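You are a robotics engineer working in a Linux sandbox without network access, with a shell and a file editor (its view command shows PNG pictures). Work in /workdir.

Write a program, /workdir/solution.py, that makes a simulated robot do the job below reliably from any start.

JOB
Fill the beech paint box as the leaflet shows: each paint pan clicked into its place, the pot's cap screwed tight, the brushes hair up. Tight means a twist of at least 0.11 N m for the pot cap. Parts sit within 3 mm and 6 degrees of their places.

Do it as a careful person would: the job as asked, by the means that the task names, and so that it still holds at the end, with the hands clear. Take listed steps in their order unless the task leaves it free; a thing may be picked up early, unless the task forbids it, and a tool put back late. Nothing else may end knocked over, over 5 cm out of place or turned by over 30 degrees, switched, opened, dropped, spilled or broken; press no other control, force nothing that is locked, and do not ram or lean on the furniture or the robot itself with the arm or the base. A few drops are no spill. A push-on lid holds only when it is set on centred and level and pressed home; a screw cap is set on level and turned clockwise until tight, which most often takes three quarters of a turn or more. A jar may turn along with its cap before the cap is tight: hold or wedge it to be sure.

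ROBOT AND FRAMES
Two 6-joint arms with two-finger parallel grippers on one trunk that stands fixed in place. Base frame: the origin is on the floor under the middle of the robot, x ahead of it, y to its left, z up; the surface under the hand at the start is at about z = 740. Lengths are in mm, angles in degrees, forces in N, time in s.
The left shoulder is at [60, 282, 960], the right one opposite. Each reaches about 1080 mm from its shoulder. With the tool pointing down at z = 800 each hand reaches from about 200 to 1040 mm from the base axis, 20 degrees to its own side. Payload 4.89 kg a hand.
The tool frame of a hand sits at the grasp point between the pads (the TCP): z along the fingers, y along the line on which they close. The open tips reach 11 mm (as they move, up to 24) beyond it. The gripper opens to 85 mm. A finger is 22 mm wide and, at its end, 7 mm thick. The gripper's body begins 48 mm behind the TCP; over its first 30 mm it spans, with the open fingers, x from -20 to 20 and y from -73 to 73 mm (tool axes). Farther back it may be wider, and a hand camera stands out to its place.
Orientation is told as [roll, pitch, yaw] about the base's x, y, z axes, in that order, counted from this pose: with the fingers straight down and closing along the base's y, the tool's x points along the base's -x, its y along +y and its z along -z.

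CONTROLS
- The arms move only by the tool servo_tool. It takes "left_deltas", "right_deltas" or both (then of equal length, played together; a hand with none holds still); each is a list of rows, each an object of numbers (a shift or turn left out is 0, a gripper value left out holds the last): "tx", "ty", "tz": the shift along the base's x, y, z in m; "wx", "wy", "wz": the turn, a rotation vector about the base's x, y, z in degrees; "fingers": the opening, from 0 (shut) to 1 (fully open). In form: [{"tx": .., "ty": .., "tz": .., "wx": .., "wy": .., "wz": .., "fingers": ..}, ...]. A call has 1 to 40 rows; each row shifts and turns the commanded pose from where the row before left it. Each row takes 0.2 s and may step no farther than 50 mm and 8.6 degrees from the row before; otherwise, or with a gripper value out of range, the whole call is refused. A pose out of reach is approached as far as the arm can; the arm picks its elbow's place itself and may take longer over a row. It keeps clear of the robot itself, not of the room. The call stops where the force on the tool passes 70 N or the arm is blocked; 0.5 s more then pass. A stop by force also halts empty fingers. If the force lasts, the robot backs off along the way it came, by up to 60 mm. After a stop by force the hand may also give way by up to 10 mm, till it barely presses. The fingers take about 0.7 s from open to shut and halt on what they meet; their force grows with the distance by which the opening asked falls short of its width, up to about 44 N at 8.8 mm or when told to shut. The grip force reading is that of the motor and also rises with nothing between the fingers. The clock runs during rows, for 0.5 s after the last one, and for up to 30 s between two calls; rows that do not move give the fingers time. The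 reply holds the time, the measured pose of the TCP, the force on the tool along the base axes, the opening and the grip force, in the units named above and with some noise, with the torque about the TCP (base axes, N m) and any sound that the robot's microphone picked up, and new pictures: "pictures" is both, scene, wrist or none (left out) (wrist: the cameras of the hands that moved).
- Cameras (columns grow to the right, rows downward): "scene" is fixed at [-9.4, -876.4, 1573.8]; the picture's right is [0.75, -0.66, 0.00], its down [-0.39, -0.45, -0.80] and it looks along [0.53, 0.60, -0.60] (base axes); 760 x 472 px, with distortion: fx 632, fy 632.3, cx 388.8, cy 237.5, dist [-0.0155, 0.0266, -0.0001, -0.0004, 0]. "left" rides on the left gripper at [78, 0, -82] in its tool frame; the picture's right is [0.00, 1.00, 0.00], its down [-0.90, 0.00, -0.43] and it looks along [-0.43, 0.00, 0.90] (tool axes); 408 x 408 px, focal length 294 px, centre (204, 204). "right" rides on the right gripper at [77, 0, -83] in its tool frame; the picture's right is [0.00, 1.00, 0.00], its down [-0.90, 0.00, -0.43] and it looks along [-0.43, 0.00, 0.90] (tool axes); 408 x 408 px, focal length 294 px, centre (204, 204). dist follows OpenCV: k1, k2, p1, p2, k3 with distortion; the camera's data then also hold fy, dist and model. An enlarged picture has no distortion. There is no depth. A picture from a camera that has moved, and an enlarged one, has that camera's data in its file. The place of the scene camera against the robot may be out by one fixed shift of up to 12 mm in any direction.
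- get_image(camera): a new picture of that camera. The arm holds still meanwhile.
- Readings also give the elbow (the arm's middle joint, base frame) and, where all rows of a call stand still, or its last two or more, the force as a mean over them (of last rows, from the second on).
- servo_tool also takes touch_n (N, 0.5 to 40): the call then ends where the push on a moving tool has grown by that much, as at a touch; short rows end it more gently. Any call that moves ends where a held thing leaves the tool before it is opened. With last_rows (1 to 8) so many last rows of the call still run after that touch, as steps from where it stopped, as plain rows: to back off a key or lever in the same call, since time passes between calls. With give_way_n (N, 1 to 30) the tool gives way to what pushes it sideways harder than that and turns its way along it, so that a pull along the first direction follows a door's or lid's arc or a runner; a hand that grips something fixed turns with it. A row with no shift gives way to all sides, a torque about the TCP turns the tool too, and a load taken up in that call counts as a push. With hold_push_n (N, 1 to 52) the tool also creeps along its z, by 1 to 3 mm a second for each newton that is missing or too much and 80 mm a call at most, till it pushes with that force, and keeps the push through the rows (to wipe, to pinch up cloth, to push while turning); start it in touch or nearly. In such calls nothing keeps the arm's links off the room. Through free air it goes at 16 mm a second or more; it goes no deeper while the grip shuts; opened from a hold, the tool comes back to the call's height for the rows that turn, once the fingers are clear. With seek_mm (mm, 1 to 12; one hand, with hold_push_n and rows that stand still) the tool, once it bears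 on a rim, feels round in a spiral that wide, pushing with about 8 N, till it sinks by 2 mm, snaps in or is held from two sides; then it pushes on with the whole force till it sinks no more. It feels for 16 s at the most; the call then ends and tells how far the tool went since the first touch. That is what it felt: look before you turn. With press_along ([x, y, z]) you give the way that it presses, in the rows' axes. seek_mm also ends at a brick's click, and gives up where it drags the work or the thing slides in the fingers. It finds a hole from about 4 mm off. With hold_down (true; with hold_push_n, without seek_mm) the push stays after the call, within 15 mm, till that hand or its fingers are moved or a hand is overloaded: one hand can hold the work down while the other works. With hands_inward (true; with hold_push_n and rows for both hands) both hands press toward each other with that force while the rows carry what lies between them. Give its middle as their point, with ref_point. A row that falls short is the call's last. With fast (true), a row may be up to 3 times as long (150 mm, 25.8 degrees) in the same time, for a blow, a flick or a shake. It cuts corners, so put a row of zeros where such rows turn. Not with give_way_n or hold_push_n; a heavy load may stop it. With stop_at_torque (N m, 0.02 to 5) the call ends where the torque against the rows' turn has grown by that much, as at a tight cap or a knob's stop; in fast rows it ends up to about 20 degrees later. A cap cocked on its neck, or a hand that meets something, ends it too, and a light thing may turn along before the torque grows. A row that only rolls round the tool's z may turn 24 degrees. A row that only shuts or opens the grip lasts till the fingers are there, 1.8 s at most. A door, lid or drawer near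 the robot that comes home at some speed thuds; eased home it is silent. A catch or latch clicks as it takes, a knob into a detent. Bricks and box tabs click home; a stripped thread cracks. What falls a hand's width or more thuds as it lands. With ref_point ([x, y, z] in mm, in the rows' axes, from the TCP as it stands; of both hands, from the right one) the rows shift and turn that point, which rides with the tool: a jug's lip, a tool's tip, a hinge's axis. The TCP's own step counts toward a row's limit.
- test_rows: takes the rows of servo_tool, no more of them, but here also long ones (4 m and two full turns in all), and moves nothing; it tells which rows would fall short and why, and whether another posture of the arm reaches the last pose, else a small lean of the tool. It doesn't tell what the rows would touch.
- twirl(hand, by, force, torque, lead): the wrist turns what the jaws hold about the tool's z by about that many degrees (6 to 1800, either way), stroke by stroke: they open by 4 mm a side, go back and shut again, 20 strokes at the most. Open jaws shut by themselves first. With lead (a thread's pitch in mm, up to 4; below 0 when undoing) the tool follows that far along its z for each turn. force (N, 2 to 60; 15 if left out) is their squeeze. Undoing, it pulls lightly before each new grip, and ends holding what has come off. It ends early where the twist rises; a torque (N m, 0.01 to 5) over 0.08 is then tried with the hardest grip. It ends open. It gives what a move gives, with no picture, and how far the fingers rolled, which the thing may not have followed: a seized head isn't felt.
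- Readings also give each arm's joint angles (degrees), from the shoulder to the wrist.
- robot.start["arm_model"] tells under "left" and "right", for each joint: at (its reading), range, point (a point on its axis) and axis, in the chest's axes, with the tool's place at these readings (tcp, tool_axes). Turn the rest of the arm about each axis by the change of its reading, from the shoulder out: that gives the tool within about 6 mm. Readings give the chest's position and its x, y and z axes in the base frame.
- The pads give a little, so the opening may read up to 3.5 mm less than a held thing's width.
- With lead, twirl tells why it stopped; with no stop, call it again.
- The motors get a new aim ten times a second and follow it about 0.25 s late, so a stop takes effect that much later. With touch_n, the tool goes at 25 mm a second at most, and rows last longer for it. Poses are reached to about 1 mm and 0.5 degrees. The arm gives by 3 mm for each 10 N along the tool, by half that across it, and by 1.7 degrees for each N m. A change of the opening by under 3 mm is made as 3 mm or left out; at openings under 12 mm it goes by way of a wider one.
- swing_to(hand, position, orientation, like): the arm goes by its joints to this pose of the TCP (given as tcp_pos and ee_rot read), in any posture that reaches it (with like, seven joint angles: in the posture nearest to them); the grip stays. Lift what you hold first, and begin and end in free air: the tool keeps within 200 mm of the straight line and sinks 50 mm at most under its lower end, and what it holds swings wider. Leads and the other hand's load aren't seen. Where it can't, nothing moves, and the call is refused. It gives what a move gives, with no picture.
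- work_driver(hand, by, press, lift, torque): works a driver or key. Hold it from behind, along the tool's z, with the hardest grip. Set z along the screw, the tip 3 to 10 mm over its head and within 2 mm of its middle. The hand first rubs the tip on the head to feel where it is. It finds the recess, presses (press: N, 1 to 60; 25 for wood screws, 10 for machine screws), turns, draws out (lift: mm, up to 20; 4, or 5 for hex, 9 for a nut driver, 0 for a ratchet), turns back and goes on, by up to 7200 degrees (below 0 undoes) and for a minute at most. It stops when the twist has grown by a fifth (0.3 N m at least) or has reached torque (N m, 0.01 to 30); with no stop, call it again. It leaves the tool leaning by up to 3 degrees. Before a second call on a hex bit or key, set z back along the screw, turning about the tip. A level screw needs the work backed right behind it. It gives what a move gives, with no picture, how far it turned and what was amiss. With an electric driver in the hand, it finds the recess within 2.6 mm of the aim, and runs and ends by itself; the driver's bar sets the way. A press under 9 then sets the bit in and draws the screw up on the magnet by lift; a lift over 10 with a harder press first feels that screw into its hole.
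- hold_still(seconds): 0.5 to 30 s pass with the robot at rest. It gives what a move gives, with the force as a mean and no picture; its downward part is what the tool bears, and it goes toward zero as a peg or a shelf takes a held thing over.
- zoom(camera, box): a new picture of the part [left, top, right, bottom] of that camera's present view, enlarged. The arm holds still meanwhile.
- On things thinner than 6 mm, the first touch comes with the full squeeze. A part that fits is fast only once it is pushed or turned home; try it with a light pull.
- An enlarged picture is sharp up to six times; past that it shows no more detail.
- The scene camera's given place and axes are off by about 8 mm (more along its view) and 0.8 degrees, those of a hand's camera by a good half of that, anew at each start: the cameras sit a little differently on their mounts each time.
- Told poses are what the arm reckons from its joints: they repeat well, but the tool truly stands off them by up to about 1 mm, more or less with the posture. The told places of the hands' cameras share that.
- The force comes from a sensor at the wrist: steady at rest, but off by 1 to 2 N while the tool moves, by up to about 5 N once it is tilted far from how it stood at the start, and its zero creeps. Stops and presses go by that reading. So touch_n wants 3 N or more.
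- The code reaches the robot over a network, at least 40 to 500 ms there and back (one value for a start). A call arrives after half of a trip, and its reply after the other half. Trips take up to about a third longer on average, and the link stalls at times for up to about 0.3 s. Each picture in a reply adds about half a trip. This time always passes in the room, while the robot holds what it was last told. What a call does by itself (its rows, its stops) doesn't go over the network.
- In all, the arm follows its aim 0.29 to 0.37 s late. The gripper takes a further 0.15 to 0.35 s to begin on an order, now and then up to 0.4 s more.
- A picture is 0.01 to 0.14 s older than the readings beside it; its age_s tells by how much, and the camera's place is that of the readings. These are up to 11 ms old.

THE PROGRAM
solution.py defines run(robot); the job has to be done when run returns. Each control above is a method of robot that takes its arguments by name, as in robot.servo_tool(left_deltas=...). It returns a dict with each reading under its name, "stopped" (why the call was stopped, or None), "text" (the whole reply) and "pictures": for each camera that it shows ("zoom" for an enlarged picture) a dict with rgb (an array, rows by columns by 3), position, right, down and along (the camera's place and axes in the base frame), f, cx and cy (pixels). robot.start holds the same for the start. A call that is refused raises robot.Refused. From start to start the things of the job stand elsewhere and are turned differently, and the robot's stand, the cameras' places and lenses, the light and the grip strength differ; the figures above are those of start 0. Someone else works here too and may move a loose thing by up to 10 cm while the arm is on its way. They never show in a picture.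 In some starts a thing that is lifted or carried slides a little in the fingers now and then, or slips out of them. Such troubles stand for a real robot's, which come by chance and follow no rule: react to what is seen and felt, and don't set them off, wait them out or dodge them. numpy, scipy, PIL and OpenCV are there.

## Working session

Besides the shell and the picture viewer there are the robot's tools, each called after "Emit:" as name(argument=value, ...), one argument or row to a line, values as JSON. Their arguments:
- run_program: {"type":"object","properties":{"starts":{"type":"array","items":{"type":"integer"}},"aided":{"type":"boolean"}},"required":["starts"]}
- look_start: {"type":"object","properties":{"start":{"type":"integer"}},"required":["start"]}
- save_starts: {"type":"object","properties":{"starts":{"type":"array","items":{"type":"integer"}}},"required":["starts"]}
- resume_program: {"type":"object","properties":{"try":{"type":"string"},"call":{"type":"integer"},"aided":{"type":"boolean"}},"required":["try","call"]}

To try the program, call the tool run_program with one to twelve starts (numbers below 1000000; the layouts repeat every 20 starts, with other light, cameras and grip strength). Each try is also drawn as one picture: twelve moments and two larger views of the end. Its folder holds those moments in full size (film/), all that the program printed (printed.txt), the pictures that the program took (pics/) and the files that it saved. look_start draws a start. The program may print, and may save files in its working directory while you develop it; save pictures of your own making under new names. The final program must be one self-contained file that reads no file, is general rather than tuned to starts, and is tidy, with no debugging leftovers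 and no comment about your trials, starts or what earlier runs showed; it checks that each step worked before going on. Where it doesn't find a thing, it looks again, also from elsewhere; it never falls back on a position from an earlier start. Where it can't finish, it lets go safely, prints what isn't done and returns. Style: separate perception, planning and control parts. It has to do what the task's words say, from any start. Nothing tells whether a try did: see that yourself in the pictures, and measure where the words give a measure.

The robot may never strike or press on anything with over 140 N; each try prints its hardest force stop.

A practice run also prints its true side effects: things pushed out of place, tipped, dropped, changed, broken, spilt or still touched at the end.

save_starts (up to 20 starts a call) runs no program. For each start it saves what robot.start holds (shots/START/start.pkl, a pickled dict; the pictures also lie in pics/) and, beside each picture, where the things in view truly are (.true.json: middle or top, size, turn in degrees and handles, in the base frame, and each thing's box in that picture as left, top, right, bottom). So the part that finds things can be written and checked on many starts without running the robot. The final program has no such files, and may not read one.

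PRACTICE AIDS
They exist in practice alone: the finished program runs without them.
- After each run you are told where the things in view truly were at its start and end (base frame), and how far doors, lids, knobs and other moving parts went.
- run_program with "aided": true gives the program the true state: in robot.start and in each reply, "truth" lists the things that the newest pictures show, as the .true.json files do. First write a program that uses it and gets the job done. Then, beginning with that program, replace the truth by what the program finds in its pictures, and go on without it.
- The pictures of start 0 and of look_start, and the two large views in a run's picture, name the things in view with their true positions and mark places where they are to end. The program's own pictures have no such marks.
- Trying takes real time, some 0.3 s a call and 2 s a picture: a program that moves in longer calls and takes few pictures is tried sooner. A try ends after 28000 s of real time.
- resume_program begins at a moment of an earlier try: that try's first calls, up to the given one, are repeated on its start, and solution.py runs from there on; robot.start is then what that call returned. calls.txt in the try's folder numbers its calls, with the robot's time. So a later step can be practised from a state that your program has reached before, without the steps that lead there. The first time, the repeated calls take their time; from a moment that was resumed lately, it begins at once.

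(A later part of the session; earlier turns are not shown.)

```bash
cd /workdir; cat dev/p2*.py
```

```text
# ======================================================================================
# Perception
# ======================================================================================

def camera_pose(data):
    axes = np.array([data["right"], data["down"], data["along"]]).T
    return frame(data["position"], Rotation.from_matrix(axes).as_matrix())


@dataclass
class Eye:
    """A hand camera: its told place on the tool, and how it truly differs from that."""
    mount: np.ndarray
    error: np.ndarray = field(default_factory=frame)
    scale: float = 1.0
    doubt: float = 8.0      # how far off the hand may seem in its pictures
    middle: float = 0.0     # where along the tool's y it sees the middle between the fingers
    table_tint: np.ndarray = None


class Picture:
    def __init__(self, data, eye, gap):
        self.rgb = np.asarray(data["rgb"])
        self.eye, self.gap, self.told = eye, gap, camera_pose(data)
        self.told_focus, self.centre = data["f"], np.array([data["cx"], data["cy"]]) - 0.5
        self.tool = self.told @ inverse(eye.mount)
        self.size = np.array(self.rgb.shape[1::-1])

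    @property
    def pose(self):
        return self.told @ self.eye.error

    @property
    def focus(self):
        return self.told_focus * self.eye.scale

    @property
    def hand(self):
        """The hand in view; what lies between its fingers is left free."""
        return hand_shape(round(self.gap + 4.5)), self.tool, self.eye.doubt

    def seen_from(self, tool, gap):
        """The same camera at another pose of the tool, to tell what would be in view."""
        view = copy(self)
        view.tool, view.told, view.gap = tool, tool @ self.eye.mount, gap
        return view

    def project(self, points):
        local = apply(inverse(self.pose), points)
        return local[..., :2] / np.maximum(local[..., 2:], 1) * self.focus + self.centre

    def rays(self, pixels):
        across = (np.asarray(pixels, float) - self.centre) / self.focus
        return np.concatenate([across, np.ones_like(across[..., :1])], -1) @ self.pose[:3, :3].T

    def ground(self, pixels, height):
        """The points at this height that the pixels show."""
        rays, eye = self.rays(pixels), self.pose[:3, 3]
        return eye + rays * (height - eye[2]) / np.minimum(rays[..., 2:], -1e-3)

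    def density(self, point):
        """Pixels for each mm at this point."""
        return self.focus / apply(inverse(self.pose), point)[..., 2]

    def contains(self, pixels, border=0):
        return ((pixels >= border) & (pixels <= self.size - 1 - border)).all(-1)

    def blurred(self, sigma):
        return blur(self, round(2 * np.log2(max(sigma, 0.7))))

    def covered(self, bodies):
        """The mask of the pixels that these (shape, pose, margin) may cover."""
        mask = np.zeros(self.rgb.shape[:2], np.uint8)
        for shape, pose, margin in bodies:
            for solid in shape.solids:
                grown = solid.corners + margin * np.sign(solid.corners - solid.centre)
                points = apply(pose, grown)
                if apply(inverse(self.pose), points)[:, 2].max() > 40:
                    outline = cv2.convexHull(self.project(points).round().astype(np.int32))
                    cv2.fillConvexPoly(mask, outline, 1)
        return mask > 0


@lru_cache(24)
def blur(picture, half_octaves):
    return cv2.GaussianBlur(np.float32(picture.rgb), (0, 0), 2 ** (half_octaves / 2))


def sample(image, pixels):
    pixels = np.asarray(pixels, np.float32)
    return cv2.remap(image, pixels[..., 0], pixels[..., 1], cv2.INTER_LINEAR,
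                     borderMode=cv2.BORDER_REPLICATE)


# ---- Fitting a known shape to the edges in pictures ------------------------------------

def hidden(camera, points, bodies):
    """Which points the bodies, each (shape, pose, margin), hide from a camera at that place."""
    result = np.zeros(len(points), bool)
    for shape, pose, margin in bodies:
        back = inverse(pose)
        eye, local = apply(back, camera), apply(back, points)
        if norm(np.cross(unit(local - eye), shape.centre - eye)).min(initial=1e9) \
                < shape.radius + 2 * margin:
            for solid in shape.solids:
                result |= solid.hides(eye, local, margin)
    return result


def visible_edges(picture, shape, pose, bodies=()):
    """The shape's edge points in view: in its own frame, with their pixels, normals, lengths."""
    eye, parts = apply(inverse(pose), picture.pose[:3, 3]), []
    for solid in shape.solids:
        edges = solid.edges
        rays = eye - edges[:, :3]
        facing = [(rays * edges[:, k:k + 3]).sum(1) > 0 for k in (6, 9)]
        edges = edges[(facing[0] != facing[1]) | (facing[0] & (edges[:, 13] > 0))]
        for other in shape.solids:
            if other is not solid:
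                edges = edges[~other.hides(eye, edges[:, :3], -0.1)]
        parts.append(edges)
    edges = np.vstack(parts)
    edges = edges[picture.contains(picture.project(apply(pose, edges[:, :3])), 4)]
    edges = edges[~hidden(picture.pose[:3, 3], apply(pose, edges[:, :3]), bodies)]
    points = apply(pose, edges[:, :3])
    pixels = picture.project(points)
    along = picture.project(points + 0.1 * edges[:, 3:6] @ pose[:3, :3].T) - pixels
    lengths = edges[:, 12] * norm(along) / (0.1 * picture.density(points))
    return edges[:, :3], pixels, unit(along)[:, ::-1] * [1, -1], lengths


@dataclass
class Matches:
    """Edge points of a shape, and the lines in a picture on which they were found."""
    picture: Picture
    points: np.ndarray
    pixels: np.ndarray
    normals: np.ndarray
    weights: np.ndarray
    length: float

    def misses(self, pose):
        """How far, in mm, the points lie from their lines."""
        points = apply(pose, self.points)
        offsets = ((self.picture.project(points) - self.pixels) * self.normals).sum(1)
        return offsets / self.picture.density(points)

    def slopes(self, pose, pivot):
        """How the misses change with a shift and with a turn about the pivot."""
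        camera, points = self.picture.pose, apply(pose, self.points)
        local = apply(inverse(camera), points)
        depth = -(local[:, :2] * self.normals).sum(1) / local[:, 2]
        shift = np.c_[self.normals, depth] @ camera[:3, :3].T
        return np.c_[shift, np.radians(np.cross(points - pivot, shift))]


def match_edges(picture, shape, pose, radius, bodies):
    """Looks across each edge, up to the radius, for the clearest step in colour."""
    points, pixels, normals, lengths = visible_edges(picture, shape, pose, bodies)
    if len(points) == 0:
        return Matches(picture, points, pixels, normals, lengths, 0.0)
    reach = max(2.5, radius * np.median(picture.density(apply(pose, points))))
    count = int(np.clip(reach / 0.6, 5, 12))
    spacing = reach / count
    offsets = np.arange(-count - 1, count + 2) * spacing
    line = pixels[:, None] + normals[:, None] * offsets[:, None]
    beside = (normals[:, ::-1] * [1, -1])[:, None] * max(1.2, spacing)
    image = picture.blurred(0.8 * spacing)
    profile = sum(sample(image, line + k * beside) for k in (-1, 0, 1)) / 3
    steps = norm(profile[:, 2:] - profile[:, :-2])
    peaks = (steps[:, 1:-1] >= steps[:, :-2]) & (steps[:, 1:-1] > steps[:, 2:])
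    nearness = np.exp(-(offsets[2:-2] / reach) ** 2)
    best = (np.sqrt(steps[:, 1:-1]) * peaks * nearness).argmax(1)
    rows = np.arange(len(points))
    before, peak, after = (steps[rows, best + k] for k in range(3))
    found = offsets[best + 2] + spacing * np.clip(
        0.5 * (after - before) / np.maximum(2 * peak - before - after, 1e-6), -1, 1)
    contrast = peak / (profile[rows, best + 2].mean(1) + 25)
    weights = lengths * peaks[rows, best] * np.clip((contrast - 0.02) / 0.05, 0, 1)
    return Matches(picture, points, pixels + normals * found[:, None], normals, weights,
                   lengths.sum())


@dataclass
class Fit:
    pose: np.ndarray
    matches: list
    tolerance: float

    @property
    def length(self):
        """The length of the edges in view."""
        return sum(each.length for each in self.matches)

    @property
    def support(self):
        """The share of the edges in view that the pictures bear out within the tolerance."""
        return sum(each.weights @ (abs(each.misses(self.pose)) < self.tolerance)
                   for each in self.matches) / (self.length + 10)


def fit(pictures, shape, pose, radii, spread, bodies=(), prior=None, axes=np.eye(3)):
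    """Fits a pose to the pictures' edges.

    The spread tells how far it may lie from the prior: three shifts and three turns,
    along the given axes.
    """
    prior = pose if prior is None else prior
    stiffness = np.kron(np.eye(2), axes.T) / np.array(spread)[:, None]
    matches = []
    for radius in radii:
        matches = [match_edges(picture, shape, pose, radius, [picture.hand, *bodies])
                   for picture in pictures]
        weights = np.concatenate([each.weights for each in matches])
        for tolerance in (0.6 * radius, 0.3 * radius, 0.2 * radius):
            pivot = shape.middle(pose)
            misses = np.concatenate([each.misses(pose) for each in matches])
            slopes = np.vstack([each.slopes(pose, pivot) for each in matches])
            trust = weights / (1 + (misses / tolerance) ** 2) ** 2 / (0.7 * radius) ** 2
            drift = np.r_[pivot - shape.middle(prior), rotvec(pose @ inverse(prior))]
            step = -np.linalg.solve(
                slopes.T @ (slopes * trust[:, None]) + stiffness.T @ stiffness,
                slopes.T @ (misses * trust) + stiffness.T @ stiffness @ drift)
            pose = shifted(swivelled(pose, pivot, step[3:]), step[:3])
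    return Fit(pose, matches, 0.6 * radii[-1])


class Clues:
    """Maps of a picture over which a shape can be slid by up to the reach.

    The first twelve show edges, by their direction; the given layers follow them.
    """

    def __init__(self, picture, point, cell, reach, layers=()):
        self.picture = picture
        self.scale = min(1.0, 1 / (cell * picture.density(point)))
        self.span = int(np.ceil(reach * picture.density(point) * self.scale))
        image = np.log(self.shrunk(picture.blurred(0.6 / self.scale)) + 20)
        dx, dy = (cv2.Sobel(image, cv2.CV_32F, k, 1 - k, scale=0.25) for k in (1, 0))
        across = np.array([norm(dx * np.cos(angle) + dy * np.sin(angle))
                           for angle in np.arange(12) * np.pi / 12])
        edges = np.maximum(across - 1.5 * np.roll(across, 6, 0), 0)
        maps = np.float32([*(edges / (edges + 0.12)), *map(self.shrunk, layers)])
        maps = np.pad(maps, [(0, 0)] + [(self.span + 1, self.span + 1)] * 2)
        self.windows = sliding_window_view(maps, (2 * self.span + 1,) * 2, (1, 2))

    def shrunk(self, image):
        return cv2.resize(image, None, fx=self.scale, fy=self.scale)

    def sums(self, layers, pixels, weights):
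        """For each shift, the weighted sum of what the layers show at the shifted pixels."""
        columns, rows = ((pixels + 0.5) * self.scale + 0.5).round().astype(int).T
        return np.tensordot(np.float32(weights), self.windows[layers, rows, columns], 1)

    def edge_scores(self, shape, pose, bodies=()):
        _, pixels, normals, lengths = visible_edges(self.picture, shape, pose, bodies)
        bins = np.round(np.arctan2(normals[:, 1], normals[:, 0]) * 12 / np.pi).astype(int) % 12
        return self.sums(bins, pixels, lengths / (lengths.sum() + 10))

    def layer_scores(self, layer, points):
        pixels = self.picture.project(points)
        pixels = pixels[self.picture.contains(pixels, 4)]
        return self.sums(12 + layer, pixels, np.full(len(pixels), 1 / len(points)))

    def shifts(self, point, places):
        """The rows and columns of the scores that take the point to these places."""
        moves = (self.picture.project(places) - self.picture.project(point)) * self.scale
        return tuple(np.clip(moves.round().astype(int) + self.span, 0, 2 * self.span).T[::-1])


def search(picture, shape, poses, reach, cell, bodies=()):
    """The score and the pose whose edges fit best when shifted across the view."""
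    clues = Clues(picture, shape.middle(poses[0]), cell, reach)
    scores, pose = max(((clues.edge_scores(shape, pose, [picture.hand, *bodies]), pose)
                        for pose in poses), key=lambda option: option[0].max())
    shift = np.array(np.unravel_index(scores.argmax(), scores.shape))[::-1] - clues.span
    shift = shift / clues.scale / picture.density(shape.middle(pose))
    return scores.max(), shifted(pose, picture.pose[:3, :2] @ shift)


def finger_middle(pictures):
    """Where along the tool's y the pictures show the middle between the open fingers."""
    shifts, sides = [], []
    for picture in pictures:
        tool, tips = picture.tool, Shape("tips", hand_shape(round(picture.gap)).solids[:2])
        matches = match_edges(picture, tips, tool, 2.5, [])
        slopes = matches.slopes(tool, tool[:3, 3])[:, :3] @ tool[:3, 1]
        inner = (abs(slopes) > 0.8) & (abs(matches.points[:, 1]) < picture.gap / 2 + 3) \
            & (matches.weights > 0)
        shifts.extend(-matches.misses(tool)[inner] / slopes[inner])
        sides.extend(matches.points[inner, 1] > 0)
    return np.mean([np.median(np.compress(np.equal(sides, side), shifts)) for side in (0, 1)])


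def agreed_matches(result):
    """The fit's matches, without those that it doesn't bear out."""
    return [replace(each, weights=each.weights * (abs(each.misses(result.pose)) < 0.3))
            for each in result.matches]


def calibrate(eye, views, box, height_doubt):
    """Finds the camera's true mounting and focus from views of the box, each a list of matches.

    The arm stands a little off its told pose in each view.  Returns the box's pose, and by
    how many times the usual amount the views disagree.
    """
    spread = np.r_[4, 4, 8, 0.7, 0.7, 0.7, 0.7, 30, 30, height_doubt, 0.15, 0.15, 10,
                   np.tile([0.5, 0.5, 0.5, 0.1, 0.1, 0.1], len(views))]

    def misses(values):
        eye.error, eye.scale = frame(values[:3], rot(values[3:6])), 1 + values[6] / 100
        result = [values / spread]
        for view, slack in zip(views, values[13:].reshape(-1, 6)):
            tool = view[0].picture.tool
            pose = (tool @ frame(slack[:3], rot(slack[3:])) @ inverse(tool)
                    @ box @ frame(values[7:10], rot(values[10:13])))
            result += [each.misses(pose) * np.sqrt(each.weights) / 1.5 for each in view]
        return np.concatenate(result)

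    values = least_squares(misses, np.zeros(len(spread))).x
    disagreement = abs(misses(values)[13:len(spread)]).max()
    return box @ frame(values[7:10], rot(values[10:13])), disagreement
```

```bash
cd /workdir; cat dev/p3*.py
```

```text
# ---- Colours -----------------------------------------------------------------------------

def tints(picture):
    """Greenness, warmth and brightness; shadows change only the last."""
    red, green, blue = np.moveaxis(np.log(picture.blurred(1.2) + 6), -1, 0)
    return np.stack([green - (red + blue) / 2, red - blue, (red + green + blue) / 3], -1)


def tint_near(tint, guess, within):
    """The middle of the lit tints that lie this near to the guess; the guess, if they are few."""
    near = (abs(tint[..., :2] - guess[:2]) < within).all(-1) & (tint[..., 2] > np.log(55))
    return np.median(tint[near], axis=0) if near.mean() > 0.08 else guess


def table_tint(pictures):
    """The tint that prevails in one camera's views of the whole table."""
    tint = np.vstack([tints(picture)[~picture.covered([picture.hand])] for picture in pictures])
    guess = np.zeros(3)
    for within in (0.5, (0.03, 0.25), (0.02, 0.2), (0.02, 0.2)):
        guess = tint_near(tint, guess, within)
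    return guess


@lru_cache(16)
def against_table(picture):
    tint = tints(picture)
    return np.float32(tint - tint_near(tint, picture.eye.table_tint, (0.02, 0.2)))


def bare_table(tint):
    return (abs(tint[..., 0]) < 0.03) & (abs(tint[..., 1]) < 0.2) & (tint[..., 2] > -1.2)


def bare_wood(tint):
    return (abs(tint[..., 0]) < 0.07) & (tint[..., 1] > 0.38) & (tint[..., 1] < 1.3)


def has_hue(seen, tint):
    seen, tint = seen[..., :2], np.array(tint[:2])
    return (unit(seen) @ unit(tint) > 0.94) & (norm(seen) > 0.45 * norm(tint))


def tints_at(picture, points):
    return sample(against_table(picture), picture.project(points)[None])[0]


def colour_of(picture, shape, pose):
    """The tint of the shape's face, against the table right around it."""
    around = np.vstack([circle(shape.radius + extra, 0) for extra in (8, 14)])
    ring = tints_at(picture, around + shape.middle(pose))
    ring = ring[bare_table(ring)]
    table = np.median(ring, axis=0) if len(ring) > 8 else np.zeros(3)
    return np.median(tints_at(picture, apply(pose, shape.face)), axis=0) - table


def colour_gap(seen, tint, shading=0.22):
    """How unlike two tints are; strong colours vary more from camera to camera."""
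    strength = norm(tint[:2])
    return norm((seen - np.array(tint)) / [0.04 + 0.09 * strength, 0.09 + 0.1 * strength, shading])


def likeness(seen, tint):
    """From 0 to 1, how well what is seen could be this tint, in light or shade."""
    return np.float32(1 / (1 + (colour_gap(seen, tint, 0.35) / 3) ** 4))


def coloured_points(picture, shape, pose):
    """Points that show the thing's colour, and whether that is the white of a pan's shell."""
    shell = shape is PAN and angle_between(pose[:3, 2], picture.pose[:3, 3] - pose[:3, 3]) > 70
    return apply(pose, shape.face - 5 * Z * shell), shell


def has_its_colour(pictures, world, thing, pose):
    """Whether the thing's colour shows at this pose; in its place, only a pan's has to."""
    if thing.shape is not PAN and alike(pose, world.home(thing, pose), 8, 8):
        return True
    shares = []
    for picture in pictures:
        points, shell = coloured_points(picture, thing.shape, pose)
        shown = picture.contains(picture.project(points)) \
            & ~hidden(picture.pose[:3, 3], points, world.screens(thing))
        if shown.any():
            seen = tints_at(picture, points[shown])
            shares.append(likeness(seen, PAN_SHELL if shell else thing.tint).mean())
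    return bool(shares) and np.median(shares) > 0.4


# ---- Finding the things as they were laid out --------------------------------------------

def match_from_above(pictures, probes, yaws, table, cell=4.0):
    """The score and the level pose at which most probes hit.

    A probe is a test on a picture's tints, points of one height that should pass it,
    and its weight.
    """
    xs, ys = np.arange(200, 1150, cell), np.arange(-750, 750, cell)
    views = [(picture, against_table(picture), ~picture.covered([picture.hand]))
             for picture in pictures]
    maps, pad = [], int(300 / cell)
    for test, points, _ in probes:
        grid = np.stack(np.broadcast_arrays(xs[:, None], ys, table + points[0, 2]), -1)
        votes, seen = 0, 1e-3
        for picture, tint, clear in views:
            pixels = picture.project(grid)
            valid = picture.contains(pixels) * sample(np.float32(clear), pixels)
            votes = votes + valid * (2 * sample(np.float32(test(tint)), pixels) - 1)
            seen = seen + valid
        maps.append(np.pad(np.float32(votes / seen), pad))
    best = (-np.inf, None)
    for yaw in yaws:
        score = np.zeros((len(xs), len(ys)), np.float32)
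        for votes, (_, points, weight) in zip(maps, probes):
            offsets = (points @ rot(Z * yaw).T / cell).round().astype(int) + pad
            score += sum(votes[i:i + len(xs), j:j + len(ys)] for i, j, _ in offsets) \
                * np.float32(weight / len(points))
        score = cv2.GaussianBlur(score, (0, 0), 1)
        if score.max() > best[0]:
            i, j = np.unravel_index(score.argmax(), score.shape)
            best = score.max(), level([xs[i], ys[j], table], yaw)
    return best


def find_box(pictures, table):
    along, across = np.linspace(-120, 120, 13), np.linspace(-71, 71, 7)
    rim = np.vstack([block(along, both(71), [BOARD_TOP]), block(both(120), across, [BOARD_TOP]),
                     block((45, 115), across, [BOARD_TOP])])
    around = np.vstack([block(along, both(90), [10]), block(both(138), across, [10])])
    trays = block(np.linspace(-108, 19, 7), (-57, -32, -2, 23), [24])
    probes = [(bare_wood, rim, 0.5), (bare_table, around, 0.25),
              (lambda tint: ~bare_wood(tint) & ~bare_table(tint), trays, 0.25)]
    score, pose = match_from_above(pictures, probes, np.arange(0, 360, 5), table)
    log('find_box', round(score, 2), P6(pose))
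    return pose if score > 0.4 else None


def box_from_afar(picture, world):
    """The box's pose in a picture; until the camera is calibrated, its distance is in doubt."""
    steps = int(0.4 * picture.eye.doubt)
    poses = [shifted(world.box @ turned(Z * yaw), picture.pose[:3, 2] * 8 * step)
             for yaw in range(-6, 7, 2) for step in range(-steps, steps + 1)]
    pose = search(picture, BOX, poses, 30, 2.5)[1]
    return fit([picture], BOX, pose, (5, 4, 3, 2), (15, 15, 8, 1, 1, 4), world.parts()).pose


def find_leaflet(pictures, table):
    width = np.linspace(-195, 195, 14)
    probes = [(bare_table, block((-6, -14), width, [0]), 0.25),
              (bare_table, block([4], width, [6]), -0.25)]
    for rise in (20, 60, 100):
        probes.append((bare_table, block([rise * 0.51], (-204, -190, 190, 204), [rise]), -0.08))
        probes.append((bare_table, block([rise * 0.51], (-230, -216, 216, 230), [rise]), 0.08))
    score, pose = match_from_above(pictures, probes, np.arange(-40, 41, 1.5), table)
    log('find_leaflet', round(score, 2), P6(pose))
    return pose if score > 0.5 else None


def strange_spots(picture, table, bodies):
    """The middles and sizes of the patches on the table that the bodies don't explain."""
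    plain = bare_table(against_table(picture))
    known = picture.covered(bodies)
    hand = picture.covered([picture.hand])
    strange = np.uint8(~plain & ~known & ~hand)
    strange = cv2.morphologyEx(strange, cv2.MORPH_OPEN, np.ones((3, 3)))
    strange = cv2.morphologyEx(strange, cv2.MORPH_CLOSE, np.ones((3, 3)))
    cut_off = cv2.dilate(np.uint8(hand), np.ones((5, 5)), borderValue=1) > 0
    count, labels = cv2.connectedComponents(strange)
    for label in range(1, count):
        spot = labels == label
        points = picture.ground(np.argwhere(spot)[:, ::-1], table + 10)
        middle, radius = cv2.minEnclosingCircle(np.float32(points[:, :2]))
        if 9 < radius < 100 and not (spot & cut_off).any():
            yield np.array([*middle, table + 10]), 2 * radius


@dataclass
class Sighting:
    shape: Shape
    pose: np.ndarray
    quality: float
    tint: np.ndarray

    @property
    def body(self):
        """What it explains in a picture; a brush has its rest around it."""
        return self.shape, self.pose, 22.0 if self.shape.slender else 5.0


def sighting(picture, shape, poses, reach, spread, bodies=(), cell=0.7):
    """Looks for the shape at the height of these poses, give or take the reach."""
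    score, pose = search(picture, shape, poses, reach, cell, bodies)
    middle, height = shape.middle(pose), shape.middle(poses[0])[2]
    pose = shifted(pose, picture.ground(picture.project(middle), height) - middle)
    result = fit([picture], shape, pose, cell * np.array([2, 1.4, 1]), spread, bodies)
    return Sighting(shape, result.pose, (score + result.support) / 2,
                    colour_of(picture, shape, result.pose))


def recognise(picture, spot, shapes, table):
    """What may stand upright at the spot; the shape that fits best comes first."""
    found = []
    for shape in shapes:
        place = picture.ground(picture.project(spot), table + shape.centre[2])
        poses = [level((*place[:2], table), yaw) for yaw in range(0, shape.period or 1, 6)]
        found.append(sighting(picture, shape, poses, 13, (8, 8, 1, 0.3, 0.3, 8)))
    return sorted(found, key=lambda each: -each.quality)


def long_patches(picture, tint, height, bodies):
    """The middles and yaws of the patches of this tint that are shaped like a brush's handle."""
    painted = has_hue(against_table(picture), tint) & ~picture.covered([picture.hand, *bodies])
    count, labels = cv2.connectedComponents(
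        cv2.morphologyEx(np.uint8(painted), cv2.MORPH_CLOSE, np.ones((3, 3))))
    for label in range(1, count):
        points = picture.ground(np.argwhere(labels == label)[:, ::-1], height)
        if len(points) > 40:
            _, spread, axes = np.linalg.svd(points - points.mean(0), full_matrices=False)
            if 55 < np.ptp(points @ axes[0]) < 125 and spread[0] > 4 * spread[1]:
                yield points.mean(0), np.degrees(np.arctan2(axes[0, 1], axes[0, 0]))


def recognise_brush(picture, brush, middle, yaw):
    """The brush along this line; its coloured handle tells which way it points."""
    found = []
    for way in (0, 180):
        poses = [level(middle, yaw + way + turn) @ turned(Y * 90) @ frame(-44 * Z)
                 for turn in range(-8, 9, 2)]
        seen = sighting(picture, brush.shape, poses, 16, (8, 8, 1, 1, 1, 5))
        along = np.arange(2, 126, 2)
        painted = has_hue(tints_at(picture, apply(seen.pose, np.outer(along, Z))), brush.tint)
        found.append((seen.quality + (painted == (along < 88)).mean(), seen))
    return max(found, key=first)[1]


def assign(sightings, things):
    """Pairs things with the sightings that have their shape and colour."""
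    costs = np.full((len(things), len(sightings)), 4.0)
    for (i, thing), (j, seen) in product(enumerate(things), enumerate(sightings)):
        if seen.shape is thing.shape:
            costs[i, j] = min(colour_gap(seen.tint, thing.tint), 4)
    return [(things[i], sightings[j])
            for i, j in zip(*linear_sum_assignment(costs)) if costs[i, j] < 4]


# ---- Finding a thing that may lie anyhow, in pictures from several sides -----------------

def judge(pictures, world, thing, pose, radii, turn=8.0, par=0.5):
    """Fits the pose, and weighs the edges that speak for it against those that don't.

    In the weighing each picture may stand a little off, as the arm does.
    """
    shape, screens = thing.shape, world.screens(thing)
    pose = fit(pictures, shape, pose, radii, (4, 4, 4, turn, turn, turn), screens).pose
    views = [fit([picture], shape, pose, radii[-2:], (0.3, 0.3, 0.3, 0.1, 0.1, 0.1), screens)
             for picture in pictures]
    evidence = sum(view.length * (view.support - par) for view in views)
    if evidence > 0 and par == 0.5: log('  judge', thing.name, round(evidence), 'support', np.array([v.support for v in views]), 'length', round(sum(v.length for v in views)), thing.shape.middle(pose), 'up', pose[2, :3])
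    return evidence * has_its_colour(pictures, world, thing, pose), pose


class Locator:
    """Tries a thing in all the poses in which it may have come to rest."""

    def __init__(self, pictures, world, thing, middle, cell):
        self.pictures, self.world, self.thing, self.cell = pictures, world, thing, cell
        self.clues = [Clues(picture, middle, cell, 48, [
            likeness(against_table(picture), tint) for tint in (thing.tint, PAN_SHELL)])
            for picture in pictures]

    def placer(self, middle, reach, rise):
        """A function from a rotation to the score and pose of its best place near the middle."""
        world, shape = self.world, self.thing.shape
        across = np.arange(-reach, reach, self.cell)
        places = middle + np.stack(np.meshgrid(
            across, across, np.arange(-rise, rise, 1.5 * self.cell)), -1).reshape(-1, 3)
        clear = world.distances(places, world.parts(self.thing))
        places, clear = places[clear > 2], clear[clear > 2]
        clear = np.minimum(clear, world.distances(places, world.fixtures()))
        places, clear = places[clear > -1], clear[clear > -1]
        shifts = [clues.shifts(middle, places) for clues in self.clues]

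        def place(rotation):
            pose = frame(middle, rotation) @ frame(-shape.centre)
            under = middle[2] - shape.lowest(pose)
            scores = np.zeros(len(places), np.float32)
            for clues, shift in zip(self.clues, shifts):
                points, shell = coloured_points(clues.picture, shape, pose)
                scores += (clues.edge_scores(shape, pose)
                           + 0.4 * clues.layer_scores(int(shell), points))[shift]
            scores *= (places[:, 2] - under > world.table - 2) & (clear < under + 14)
            if not scores.any():
                return 0.0, pose
            return scores.max(), shifted(pose, places[scores.argmax()] - middle)

        return place

    def guesses(self, middle, reach):
        """The likeliest level poses within the reach."""
        shape, found = self.thing.shape, []
        step = min(8.0, np.degrees(4 / shape.radius))
        offsets = np.arange(-(reach // 50), reach // 50 + 1) * 50
        for tile in block(offsets, offsets, [0]):
            if norm(tile) <= reach + 10:
                place = self.placer(np.r_[(middle + tile)[:2], self.world.table + 28], 25, 26)
                for up in RESTING_UPS[shape]:
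                    yaws = np.arange(0, (shape.period or 1) if up[2] else 360, step)
                    found.append(max((place(shape.resting(up, (0, 0, 0), yaw)[:3, :3])
                                      for yaw in yaws), key=first))
        return [pose for _, pose in sorted(found, key=first)[-8:]]

    def tilted(self, pose):
        """The best pose near this one, however it may be propped up."""
        place = self.placer(self.thing.shape.middle(pose), 9, 12)
        for turns in (block(range(-36, 37, 12), range(-36, 37, 12), [0]),
                      block(*[(-6, 0, 6)] * 3), block(*[(-3, 0, 3)] * 3)):
            _, pose = max((place(rot(turn) @ pose[:3, :3]) for turn in turns), key=first)
        return pose


def locate(pictures, world, thing, middle, reach):
    """The thing's pose, if the pictures show it within the reach of the point; else None."""
    cell = max(0.7, 1.8 / pictures[0].density(middle))
    locator = Locator(pictures, world, thing, middle, cell)
    poses = locator.guesses(middle, reach)
    poses += [locator.tilted(pose) for pose in poses] + world.stances(thing)
    weigh = partial(judge, pictures, world, thing, radii=cell * np.array([2.5, 1.7, 1.2, 0.8]))
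    best = max(map(weigh, poses), key=first)
    twins = [] if thing.shape is ERASER else thing.shape.overturned(best[1])
    evidence, pose = max([best, *map(weigh, twins)], key=first)
    log('locate', thing.name, 'evidence', round(evidence), thing.shape.middle(pose), 'up', pose[2, :3])
    return thing.shape.settled(pose) if evidence > 35 else None


def pose_at_home(pictures, world, thing):
    """The pose at which the pictures show the thing at its place; None if they don't."""
    radii = (3, 2, 1.2, 0.8) if thing.shape.slender else (1.2, 0.9, 0.7)
    evidence, pose = max((judge(pictures, world, thing, pose, radii, 1.5, 0.4)
                          for pose in world.stances(thing)), key=first)
    log('at_home', thing.name, round(evidence), np.array(world.off_home(thing, pose)))
    return pose if evidence > 0 else None
```

```bash
cd /workdir; sed -n 1,290p dev/p4*.py
```

```text
# ======================================================================================
# Planning
# ======================================================================================

class Kinematics:
    """One arm's joints, from the model that the robot tells."""

    def __init__(self, start, side):
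        model = start["arm_model"][side]
        chest = frame(start["chest position"], np.array(start["chest axes"]).T)
        self.live = np.array([np.any(axis) for axis in model["axis"]])
        self.zero = np.array(model["at"])[self.live]
        self.low, self.high = np.array(model["range"])[self.live].T
        self.points = apply(chest, model["point"])[self.live]
        self.axes = unit(np.array(model["axis"])[self.live] @ chest[:3, :3].T)
        tool_axes = Rotation.from_matrix(np.array(model["tool_axes"]).T).as_matrix()
        self.tool = chest @ frame(model["tcp"], tool_axes)

    def forward(self, joints):
        """The tool's pose, and a point on each joint's axis with its direction."""
        turn, shift = np.eye(3), np.zeros(3)
        points, axes = np.empty((6, 3)), np.empty((6, 3))
        for i, angle in enumerate(joints - self.zero):
            points[i], axes[i] = turn @ self.points[i] + shift, turn @ self.axes[i]
            turn = turn @ rot(self.axes[i] * angle)
            shift = points[i] - turn @ self.points[i]
        return frame(shift, turn) @ self.tool, points, axes

    def follow(self, pose, joints):
        """The joint angles for a pose, carried on from nearby ones; None if out of reach."""
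        joints = joints.copy()
        for _ in range(40):
            tool, points, axes = self.forward(joints)
            error = np.r_[(pose[:3, 3] - tool[:3, 3]) / 300,
                          np.radians(rotvec(pose[:3, :3] @ tool[:3, :3].T))]
            if np.abs(error).max() < 5e-4:
                return joints
            jacobian = np.r_[np.cross(axes, tool[:3, 3] - points).T / 300, axes.T]
            step = np.degrees(np.linalg.solve(jacobian.T @ jacobian + 1e-5 * np.eye(6),
                                              jacobian.T @ error))
            joints += step * min(1.0, 25 / np.abs(step).max())
            joints[2] = max(joints[2], self.low[2])
        return None

    def solve(self, pose):
        """The joint angles for a pose in the arm's usual posture; None if out of reach."""
        joints = self.zero.copy()
        tool = self.forward(joints)[0]
        heading = rotvec(self.roll_between(tool, pose))[2]
        joints[5] += heading * np.sign(self.axes[5] @ self.tool[:3, 2])
        joints = self.follow(pose, joints)
        if joints is None:
            return None
        joints[5] = (joints[5] + 180) % 360 - 180
        return joints

    @staticmethod
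    def roll_between(a, b):
        """The part of the turn from pose a to pose b that is a roll about the tool's z."""
        local = a[:3, :3].T @ b[:3, :3]
        roll = np.arctan2(local[1, 0] - local[0, 1], local[0, 0] + local[1, 1])
        return rot(Z * np.degrees(roll))

    def slack(self, joints):
        """How far the joints stay from their ends and from a straight elbow or wrist.

        At some rolls the gripper meets the forearm before the wrist is fully bent.
        """
        if joints is None:
            return -np.inf
        ends = np.minimum(joints - self.low, self.high - joints)
        bend = np.interp(joints[5] % 180, (12, 26, 78, 130), (168, 146, 146, 168))
        return min(ends.min(), joints[2] - 12, joints[4] - 12, 168 - joints[4],
                   3 * (bend - joints[4]))


def skin_of(corners, spacing):
    """Points all over the block that holds these corners."""
    spans = list(zip(corners.min(0), corners.max(0)))
    points = block(*[np.linspace(a, b, int(np.ceil((b - a) / spacing)) + 1) for a, b in spans])
    return points[(np.isclose(points, corners.min(0)) | np.isclose(points, corners.max(0))).any(1)]


@lru_cache(None)
def hand_skin(gap):
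    """Points all over the hand, each with the distance that it has to keep from other things."""
    solids = hand_shape(gap).solids
    tips = np.vstack([skin_of(solid.corners, 6) for solid in solids[:4]])
    rest = np.vstack([skin_of(solid.corners, 12) for solid in solids[4:]]
                     + [skin_of(corners, 12) for corners in WRIST]
                     + [lathe(*[(40, z) for z in range(-170, -94, 15)], count=16)])
    return np.vstack([tips, rest]), np.r_[np.full(len(tips), 1.0), np.full(len(rest), 5.0)]


def arm_points(kinematics, joints):
    """Points along the wrist and the forearm, which are some 55 mm thick around them."""
    tool, points, _ = kinematics.forward(joints)
    spine = [apply(tool, -170 * Z), apply(tool, -242 * Z), points[4], points[3], points[2]]
    return np.vstack([np.linspace(a, b, 4) for a, b in zip(spine, spine[1:])])


def arm_bodies(kinematics, joints, gap, margin):
    """The whole arm, as something to keep clear of."""
    tool, points, _ = kinematics.forward(joints)
    spine = [apply(tool, -140 * Z), apply(tool, -242 * Z), *points[4:0:-1]]
    ball = unit(block(*[(-1, 0, 1)] * 3))
    links = [Solid(np.vstack([a + radius * ball, b + radius * ball]))
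             for a, b, radius in zip(spine, spine[1:], (50, 62, 62, 65, 80))]
    wrist = [Solid(apply(tool, corners)) for corners in WRIST]
    return [(Shape("arm", links + wrist), frame(), margin), (hand_shape(round(gap)), tool, margin)]


def room_for(world, kinematics, pose, joints, gap, bodies, load=None):
    """The room left around the arm, the hand and its load (points in the tool frame)."""
    points, margins = hand_skin(round(gap))
    if load is not None:
        points, margins = np.vstack([points, load]), np.r_[margins, np.ones(len(load))]
    links = arm_points(kinematics, joints)
    return world.room(np.vstack([apply(pose, points), links]),
                      np.r_[margins, np.full(len(links), 58.0)], bodies)


def reachable(world, arm, pose, gap, bodies, rise=0.0):
    """The joints and the room at a pose that the arm can take, and rise or back off from."""
    kinematics, joints = arm.kinematics, arm.kinematics.solve(pose)
    if kinematics.slack(joints) < 9 or any(alike(pose, other, 65, 12) for other in arm.barred):
        return None
    aways = [shifted(pose, way * part) for way in (Z, -pose[:3, 2])
             for part in (rise / 3, rise) if rise]
    if any(kinematics.slack(kinematics.follow(away, joints)) < 7 for away in aways[1::2]):
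        return None
    room = min(room_for(world, kinematics, each, joints, gap, bodies + arm.neighbour)
               for each in (pose, *aways))
    return (joints, room) if room > 0 else None


def outreach(arm, point):
    """How far the point lies over on the other arm's side."""
    return max(0.0, -point[1] if arm.side == "left" else point[1])


# ---- Paths -------------------------------------------------------------------------------

EMPTY_STEP, LOADED_STEP, ROW_TURN = 45.0, 28.0, 8.0
CLEARANCE = 12.0


def line(start, end, step=EMPTY_STEP):
    """Poses from after the start up to the end, each within a row of the one before."""
    shift, turn = end[:3, 3] - start[:3, 3], rotvec(end @ inverse(start))
    count = max(1, int(np.ceil(max(norm(shift) / step, norm(turn) / ROW_TURN))))
    return [frame(start[:3, 3] + shift * part, rot(turn * part) @ start[:3, :3])
            for part in np.arange(1, count + 1) / count]


def crossing(kinematics, corners, ends, joints, step):
    """Poses along the corners, turning from one end to the other as the joints would."""
    lengths = np.r_[0, np.cumsum(norm(np.diff(corners, axis=0)) + 1e-6)]
    turns = [kinematics.forward(angles)[0][:3, :3] for angles in np.linspace(*joints, 13)]
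    turns[0], turns[-1] = (end[:3, :3] for end in ends)
    swept = np.r_[0, np.cumsum([norm(rotvec(b @ a.T)) + 1e-6 for a, b in zip(turns, turns[1:])])]
    count = int(np.ceil(max(lengths[-1] / step, swept[-1] / ROW_TURN)))
    shares = np.arange(1, count + 1) / count
    rotations = Slerp(swept / swept[-1], Rotation.from_matrix(turns))(shares).as_matrix()
    places = np.array([np.interp(shares * lengths[-1], lengths, axis) for axis in corners.T]).T
    return [frame(place, rotation) for place, rotation in zip(places, rotations)]


def routes(world, kinematics, ends, joints, step):
    """Paths up, across and down to the end; the lowest and straightest come first."""
    a, b = (pose[:3, 3] for pose in ends)
    back = min(a[0], b[0], world.leaflet[0, 3] if world.leaflet is not None else np.inf)
    detours = [[]] + [[(max(420, back - extra), y) for y in ys] for extra in (0, 90, 200)
                      for ys in ([(a[1] + b[1]) / 2], [a[1], b[1]])]
    choices = product((0, 30, 70, 130, 200), enumerate(detours))
    for lift, (_, detour) in sorted(choices, key=lambda choice: choice[0] + 35 * choice[1][0]):
        height = min(a[2], b[2]) + lift
        tops = [shifted(pose, Z * max(0, height - pose[2, 3])) for pose in ends]
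        corners = np.array([tops[0][:3, 3], *[(x, y, height) for x, y in detour], tops[1][:3, 3]])
        path = crossing(kinematics, corners, ends, joints, step)
        if height > a[2] + 1:
            path = line(ends[0], tops[0], step) + [tops[0]] + path
        if height > b[2] + 1:
            path = path + [tops[1]] + line(tops[1], ends[1], step)
        yield path


def plan_path(world, kinematics, start, joints, end, gap, bodies, load=None):
    """The first route that keeps clear of everything; only near a tight end may it come closer."""
    def room(pose, angles):
        return room_for(world, kinematics, pose, angles, gap, bodies, load)

    def needed(pose):
        return min(CLEARANCE, at_first + apart(pose, start) / 5, at_last + apart(pose, end) / 5)

    def is_clear(path):
        angles = joints
        for before, pose in zip([start, *path], path):
            angles = kinematics.follow(pose, angles)
            if kinematics.slack(angles) < min(3, kinematics.slack(joints) - 10):
                return False
            if any(room(each, angles) < needed(each) for each in line(before, pose, 23)):
                return False
        return True

    last = kinematics.solve(end)
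    if kinematics.slack(last) < 3:
        return None
    at_first, at_last = room(start, joints) - 2, max(-1, room(end, last) - 2)
    step = EMPTY_STEP if load is None else LOADED_STEP
    return next(filter(is_clear, routes(world, kinematics, (start, end), (joints, last), step)),
                None)


def free_roll(world, arm, cap, step):
    """Poses that turn the hand about the cap's axis, as far as the wrist and the room allow."""
    poses, joints, bodies = [], arm.joints, world.obstacles(cap, cap.base)
    for count in range(1, 80):
        pose = swivelled(arm.pose, cap.pose[:3, 3], Z * step * count)
        joints = arm.kinematics.follow(pose, joints)
        if arm.kinematics.slack(joints) < 4 or \
                room_for(world, arm.kinematics, pose, joints, arm.gap, bodies) < 0:
            break
        poses.append(pose)
    return poses


# ---- Grasps ------------------------------------------------------------------------------

HOVER = 50.0


def styles(leans, asides=(0,), floors=(2.5,)):
    """Groups of (lean, shift aside, finger tips' height above the thing's bottom), best first."""
    return [sorted({(lean * a, aside * b, floor) for a, b in product((1, -1), (1, -1))})
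            for floor, aside, lean in product(floors, asides, leans)]


PLAIN_STYLES = styles((0, 9))
LEANING_STYLES = styles((18, 28))
AWKWARD_STYLES = styles((0, 9, 18, 28), (0, 6), (2.2, 5, 7))
BRUSH_STYLES = styles((18, 27, 36), floors=(-5, 2))
LYING_BRUSH_STYLES = styles((0, 18, 35), (0, 18, 34), (2, 4))


@dataclass
class Transfer:
    """One way to carry a thing: the arm, the tool's pose in the thing's frame, and the goal."""
    arm: object
    hold: np.ndarray
    width: float
    goal: np.ndarray
    home: bool

    @property
    def opening(self):
        return self.width + (11 if self.home else 7)


def closing_axes(shape, ups):
    """The directions along which the jaws can hold the thing with either of these sides up."""
    if abs(ups[0] @ ups[1]) < 0.5:
        axes = [np.cross(*ups)]
    elif ups[0][2] and not shape.period:
        axes = [rot(Z * yaw) @ X for yaw in range(0, 180, 30)]
    else:
        axes = [axis for axis in np.eye(3) if axis @ ups[0] == 0 and axis @ shape.size < 60]
    return [sign * axis for axis in axes for sign in (1, -1)]


@lru_cache(None)
def flank(shape, closing):
    """The points of the shape that a pad closing along this direction can touch."""
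    solid = shape.solids[0]
    points = block(*map(np.arange, solid.corners.min(0) + 0.3, solid.corners.max(0)))
    points = points[solid.distance(points) < 0]
    return points[points @ closing > (points @ closing).max() - 0.6]


def holds(shape, ups, place_floor, style):
    """The tool's poses in the thing's frame that suit both its sides up, with the widths held."""
    lean, aside, pick_floor = style
    point = shape.centre if shape.grasp is None else shape.grasp
    tips_over = ups[0] @ ups[1] < 0.5 and not shape.slender
    for closing in closing_axes(shape, ups):
        along = rot(closing * lean) @ -unit(ups[0] + ups[1])
        if shape.slender and abs(along[2]) > 0.6:
            continue
```

```bash
cd /workdir; sed -n 291,545p dev/p4*.py
```

```text
        across, options = np.cross(closing, along), []
        for shift in range(-12, 13, 2) if tips_over else [aside]:
            tip = point + across * shift
            tip += along * min(8.0, *[
                (tip @ up - shape.bottom(up) - 11 * abs(across @ up) - floor) / -(along @ up)
                for up, floor in zip(ups, (pick_floor, place_floor))])
            touched = flank(shape, tuple(closing.round(3))) - tip
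            touched = touched[(touched @ along < 0) & (abs(touched @ across) < 11)]
            options.append((len(touched), tip, touched))
        count, tip, touched = max(options, key=first)
        if count and norm(np.ptp(touched, axis=0)) > 5:
            width = np.ptp(shape.corners @ closing)
            yield frame(tip - along * tip_reach(width), np.c_[across, closing, along]), width


class Planner:
    """Chooses the arm and the hold for the next thing to be done with a thing."""

    def __init__(self, world, arms, thing):
        self.world, self.arms, self.thing = world, arms, thing
        self.others, self.known = world.obstacles(thing), {}

    def once(self, question, arm, tool, gap):
        """The answer to a question about a pose of the hand; it is worked out only once."""
        key = question, arm, round(gap), *np.round(tool[:3] * [100, 100, 100, 3]).ravel()
            self.known[key] = question(arm, tool, gap)

    def joints(self, arm, tool, gap):
        found = reachable(self.world, arm, tool, gap, self.others, HOVER)
        return found and found[0]

    def box_in_view(self, arm, tool, gap):
        """The length of the box's edges that the camera sees from a little above this pose."""
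        view = arm.wide.seen_from(shifted(tool, Z * (self.thing.depth + 15)), gap)
        bodies = [view.hand, *self.world.parts(self.thing)]
        return visible_edges(view, BOX, self.world.box, bodies)[3].sum()

    def ranked(self, pose, grips, goals, home):
        """The transfers that these holds allow, the handiest and best seen first."""
        options, shape, screens = [], self.thing.shape, self.world.screens(self.thing)
        for arm, (hold, width), goal in product(self.arms, grips, goals):
            if home and (goal @ hold @ arm.eye.mount)[2, 2] > -0.5:
                continue
            transfer = Transfer(arm, hold, width, goal, home)
            pick = self.once(self.joints, arm, pose @ hold, transfer.opening)
            if pick is None:
                continue
            place = self.once(self.joints, arm, goal @ hold, width + shape.spare)
            if place is None:
                continue
            view = self.once(self.box_in_view, arm, goal @ hold, width) if home else np.inf
            unseen = hidden((pose @ hold @ arm.eye.mount)[:3, 3],
                            apply(pose, shape.face), screens).mean()
            slack = min(map(arm.kinematics.slack, (pick, place)))
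            cost = (abs(pick - place).max() + abs(pick - arm.joints).max() / 2
                    + 8 * max(0, 30 - slack) + outreach(arm, pose[:3, 3]) / 2 - 80 * arm.busy
                    + max(0, 350 - view) + 400 * unseen + 8 * abs(width - shape.size[1]))
            options.append((cost, transfer))
        return [transfer for _, transfer in sorted(options, key=first)]

    def has_path(self, pose, transfer):
        arm = transfer.arm
        start, end = (shifted(each @ transfer.hold, Z * HOVER) for each in (pose, transfer.goal))
        load = apply(inverse(transfer.hold), skin_of(self.thing.shape.corners, 12))
        return plan_path(self.world, arm.kinematics, start, arm.kinematics.solve(start), end,
                         transfer.width, self.others + arm.neighbour, load) is not None

    def transfers(self, pose, goals, floor, groups, home):
        """The best few for each group of styles; a standing brush is taken from any side."""
        shape, ups = self.thing.shape, [upward(pose)]
        if shape.slender and ups[0][2]:
            ups = [rot(Z * yaw) @ X for yaw in range(0, 360, 20)]
        for group in groups:
            grips = [grip for up, style in product(ups, group)
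                     for grip in holds(shape, (up, upward(goals[0])), floor, style)]
            yield from self.ranked(pose, grips, goals, home)[:4]

    def homeward(self, pose, groups):
        """The transfers from this pose into the thing's place."""
        thing, home = self.thing, self.world.home(self.thing)
        goals = [home @ turned(Z * yaw) for yaw in range(0, 360, thing.shape.period or 20)]
        if thing.shape.slender:
            return self.transfers(pose, goals, 0, BRUSH_STYLES, True)
        if tilt_of(pose) > 1:
            return iter(())
        return self.transfers(pose, goals, 5.5 if thing.base else thing.depth + 1.7, groups, True)

    def free_places(self, xs, ys, bodies):
        """Those of these places on the table that have room around them."""
        reach = self.thing.shape.radius + 45
        around = np.vstack([circle(radius, 8, count=16) for radius in np.linspace(0, reach, 5)])
        return [place for place in block(xs, ys, [self.world.table])
                if self.world.distances(around + place, bodies).min() > 6]

    def next_up(self, pose):
        """The side to have up after a quarter turn toward the way that it is taken home."""
        return X if self.thing.shape.slender or upward(pose)[2] < -0.5 else Z

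    def rests(self, place, up):
        return [self.thing.shape.resting(up, place, yaw) for yaw in range(0, 360, 30)]

    def leads_on(self, pose, place):
        """Whether the next step would be easy from this pose at that place."""
        up = self.next_up(pose)
        if up @ upward(pose) > 0.5:
            return any(self.homeward(pose, PLAIN_STYLES))
        return any(self.transfers(pose, self.rests(place, up), 2.2, PLAIN_STYLES, False))

    def relays(self, up):
        """The transfers to a free place that both arms reach, to lie there with this side up."""
        shape, pose = self.thing.shape, self.thing.pose
        if shape.slender and upward(pose)[2]:
            return
        places = self.free_places(range(380, 700, 30), range(-330, 331, 30), self.others)
        places.sort(key=lambda place: norm(place - pose[:3, 3]) + abs(place[1])
                    + 1.5 * norm(place - self.world.box[:3, 3]))
        for place in places[:36:6]:
            goals = [goal for goal in self.rests(place, up) if self.leads_on(goal, place)]
            if goals:
                groups = LYING_BRUSH_STYLES if shape.slender else AWKWARD_STYLES
                yield from self.transfers(pose, goals, 2.2, groups, False)

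    def carry(self, afresh=False):
        """Straight home if that is easy; else, or to start afresh, by way of a free place."""
        pose = self.thing.pose
        direct, relays = self.homeward(pose, PLAIN_STYLES), self.relays(self.next_up(pose))
        ways = chain(*((relays, direct) if afresh else (direct, relays)),
                     self.homeward(pose, LEANING_STYLES), self.relays(upward(pose)))
        return next(chain(filter(partial(self.has_path, pose), ways), self.drags()), None)

    def drags(self):
        """Ways to draw a hemmed-in thing toward more room, with shut fingers on its top."""
        shape, pose = self.thing.shape, self.thing.pose
        outline = apply(pose, skin_of(shape.corners, 8))
        top = outline[:, 2] = apply(pose, shape.corners)[:, 2].max()
        way = max(circle(35, 0, count=24), key=lambda way: sum(
            self.world.distances(outline + way * part, self.others).mean()
            for part in (0.2, 0.5, 1)))
        for ahead, lean in product((0, 6), (0, 15, 30)):
            tip = np.r_[shape.middle(pose)[:2], top + 6] + unit(way) * ahead
            tools = [frame(tip, rot(np.cross(Z, unit(way)) * lean))
                     @ hand_pose(Z * tip_reach(0), yaw=yaw) for yaw in range(0, 360, 30)]
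            yield from self.ranked(pose, [(inverse(pose) @ tool, 0) for tool in tools],
                                   [shifted(pose, way)], False)

    def put_back(self, arm):
        """Where the held thing came from or, if the box may be there, the nearest free place."""
        world, shape, source = self.world, self.thing.shape, arm.source
        bodies, middle = self.others + [(BOX, world.box, world.box_doubt)], shape.middle(source)
        if world.box_doubt and world.distances(middle[None] + 30 * Z, bodies[-1:]) < 30:
            places = self.free_places(range(380, 800, 30), range(-480, 481, 30), bodies)
            for place in sorted(places, key=lambda place: norm(place - middle)):
                pose = shape.lowered(shifted(source, place - middle), world.table)
                if reachable(world, arm, shifted(pose @ inverse(arm.held), 5 * Z), OPEN,
                             bodies, HOVER):
                    return pose
        return source

    def regrip(self):
        """A hold on the thing where it stands."""
        pose = self.thing.pose
        return next(self.transfers(pose, [pose], 5.5, PLAIN_STYLES, False), None)

    def righting(self):
        """A wide hold on a brush as it should stand, with the jaws closing against its lean."""
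        home = self.world.home(self.thing)
        lean = unit((inverse(home) @ self.thing.pose)[:3, 2] * [1, 1, 0])
        for aside in (0, 20, -20, 35, -35, 50, -50):
            ups = [rot(Z * (way + aside)) @ lean for way in (90, -90)]
            grips = [(hold, width + 10) for up, style in product(ups, chain(*BRUSH_STYLES))
                     for hold, width in holds(self.thing.shape, (up, Z), 0, style)]
            for transfer in self.ranked(home, grips, [home], True):
                return transfer
        return None

    def press(self):
        """A pose of the shut fingers just above the thing."""
        pose, above = self.thing.pose, self.thing.shape.size[2] + tip_reach(0) + 6
        grips = [(hand_pose(Z * above, yaw=yaw), 0) for yaw in range(0, 360, 90)]
        return next(iter(self.ranked(pose, grips, [pose], False)), None)


# ---- Viewpoints --------------------------------------------------------------------------

def hand_pose(position, roll=0.0, pitch=0.0, yaw=0.0):
    turn = Rotation.from_euler("xyz", [roll, pitch, yaw], degrees=True).as_matrix()
    return frame(position, turn @ FINGERS_DOWN)


def viewpoints(world, arm, target, distance):
    """Safe poses, with their joints, that have the target a little above the picture's middle."""
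    bodies, found = world.obstacles(), []
    for roll, pitch, yaw in product((-20, 0, 20), (0, 25, 42), range(-140, 141, 35)):
        pose = turned(Z * yaw) @ hand_pose((0, 0, 0), roll, pitch)
        pose = shifted(pose, target - apply(pose @ arm.eye.mount, unit(Z - 0.12 * Y) * distance))
        reach = reachable(world, arm, pose, OPEN, bodies)
        if reach and reach[1] > 20:
            found.append((pose, reach[0]))
    return found


def spread_out(arm, options, count, difference):
    """That many of the viewpoints: the nearest one, and those most unlike the ones before."""
    chosen = sorted(options, key=lambda option: abs(option[1] - arm.joints).max())[:1]
    while 0 < len(chosen) < min(count, len(options)):
        chosen.append(max(options, key=lambda option: min(
            difference(option, other) for other in chosen)))
    return chosen


def calibration_viewpoints(world, arm, count):
    """Poses over the box that are turned far from each other, in the order of the wrist's roll."""
    def difference(a, b):
        return min(90, norm(rotvec(a[0] @ inverse(b[0])))) \
            + 2 * angle_between(a[0][:3, 2], b[0][:3, 2])

    chosen = spread_out(arm, viewpoints(world, arm, BOX.middle(world.box), 310), count, difference)
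    return [pose for pose, _ in sorted(chosen, key=lambda option: option[1][5])]


def stereo_viewpoints(world, arms, target, distance):
    """An arm, and up to three poses from which it sees the target from different sides."""
    def difference(a, b):
        return min(45, angle_between(a[0][:3, :3] @ sight, b[0][:3, :3] @ sight)) \
            - abs(a[1] - b[1]).max() / 20

    options = []
    for arm in arms:
        sight = arm.eye.mount[:3, 2]
        views = spread_out(arm, viewpoints(world, arm, target, distance), 3, difference)
        worth = sum(difference(*pair) for pair in combinations(views, 2)) \
            + 25 * arm.busy - outreach(arm, target) / 6
        options.append((worth + 100 * len(views), arm, [pose for pose, _ in views]))
    return max(options, key=first)[1:]


USUAL_STOPS = ((590, 450, 25), (590, 150, 25), (690, 150, 0), (690, 450, 0))
OTHER_STOPS = ((510, 560, 25), (510, 250, 25), (510, 40, 25),
               (780, 40, 0), (780, 300, 0), (720, 560, 0))


def overview_poses(side, stops):
    """High poses, given as x, y and pitch, from which a hand sees its half of the table."""
    sign = 1 if side == "left" else -1
    return [hand_pose((x, sign * y, 1045), pitch=pitch) for x, y, pitch in stops]


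def parking_pose(side):
    return hand_pose((400, 480 if side == "left" else -480, 1020))


def parked_bodies(arm):
    return arm_bodies(arm.kinematics, arm.kinematics.solve(parking_pose(arm.side)), OPEN, 40.0)
```

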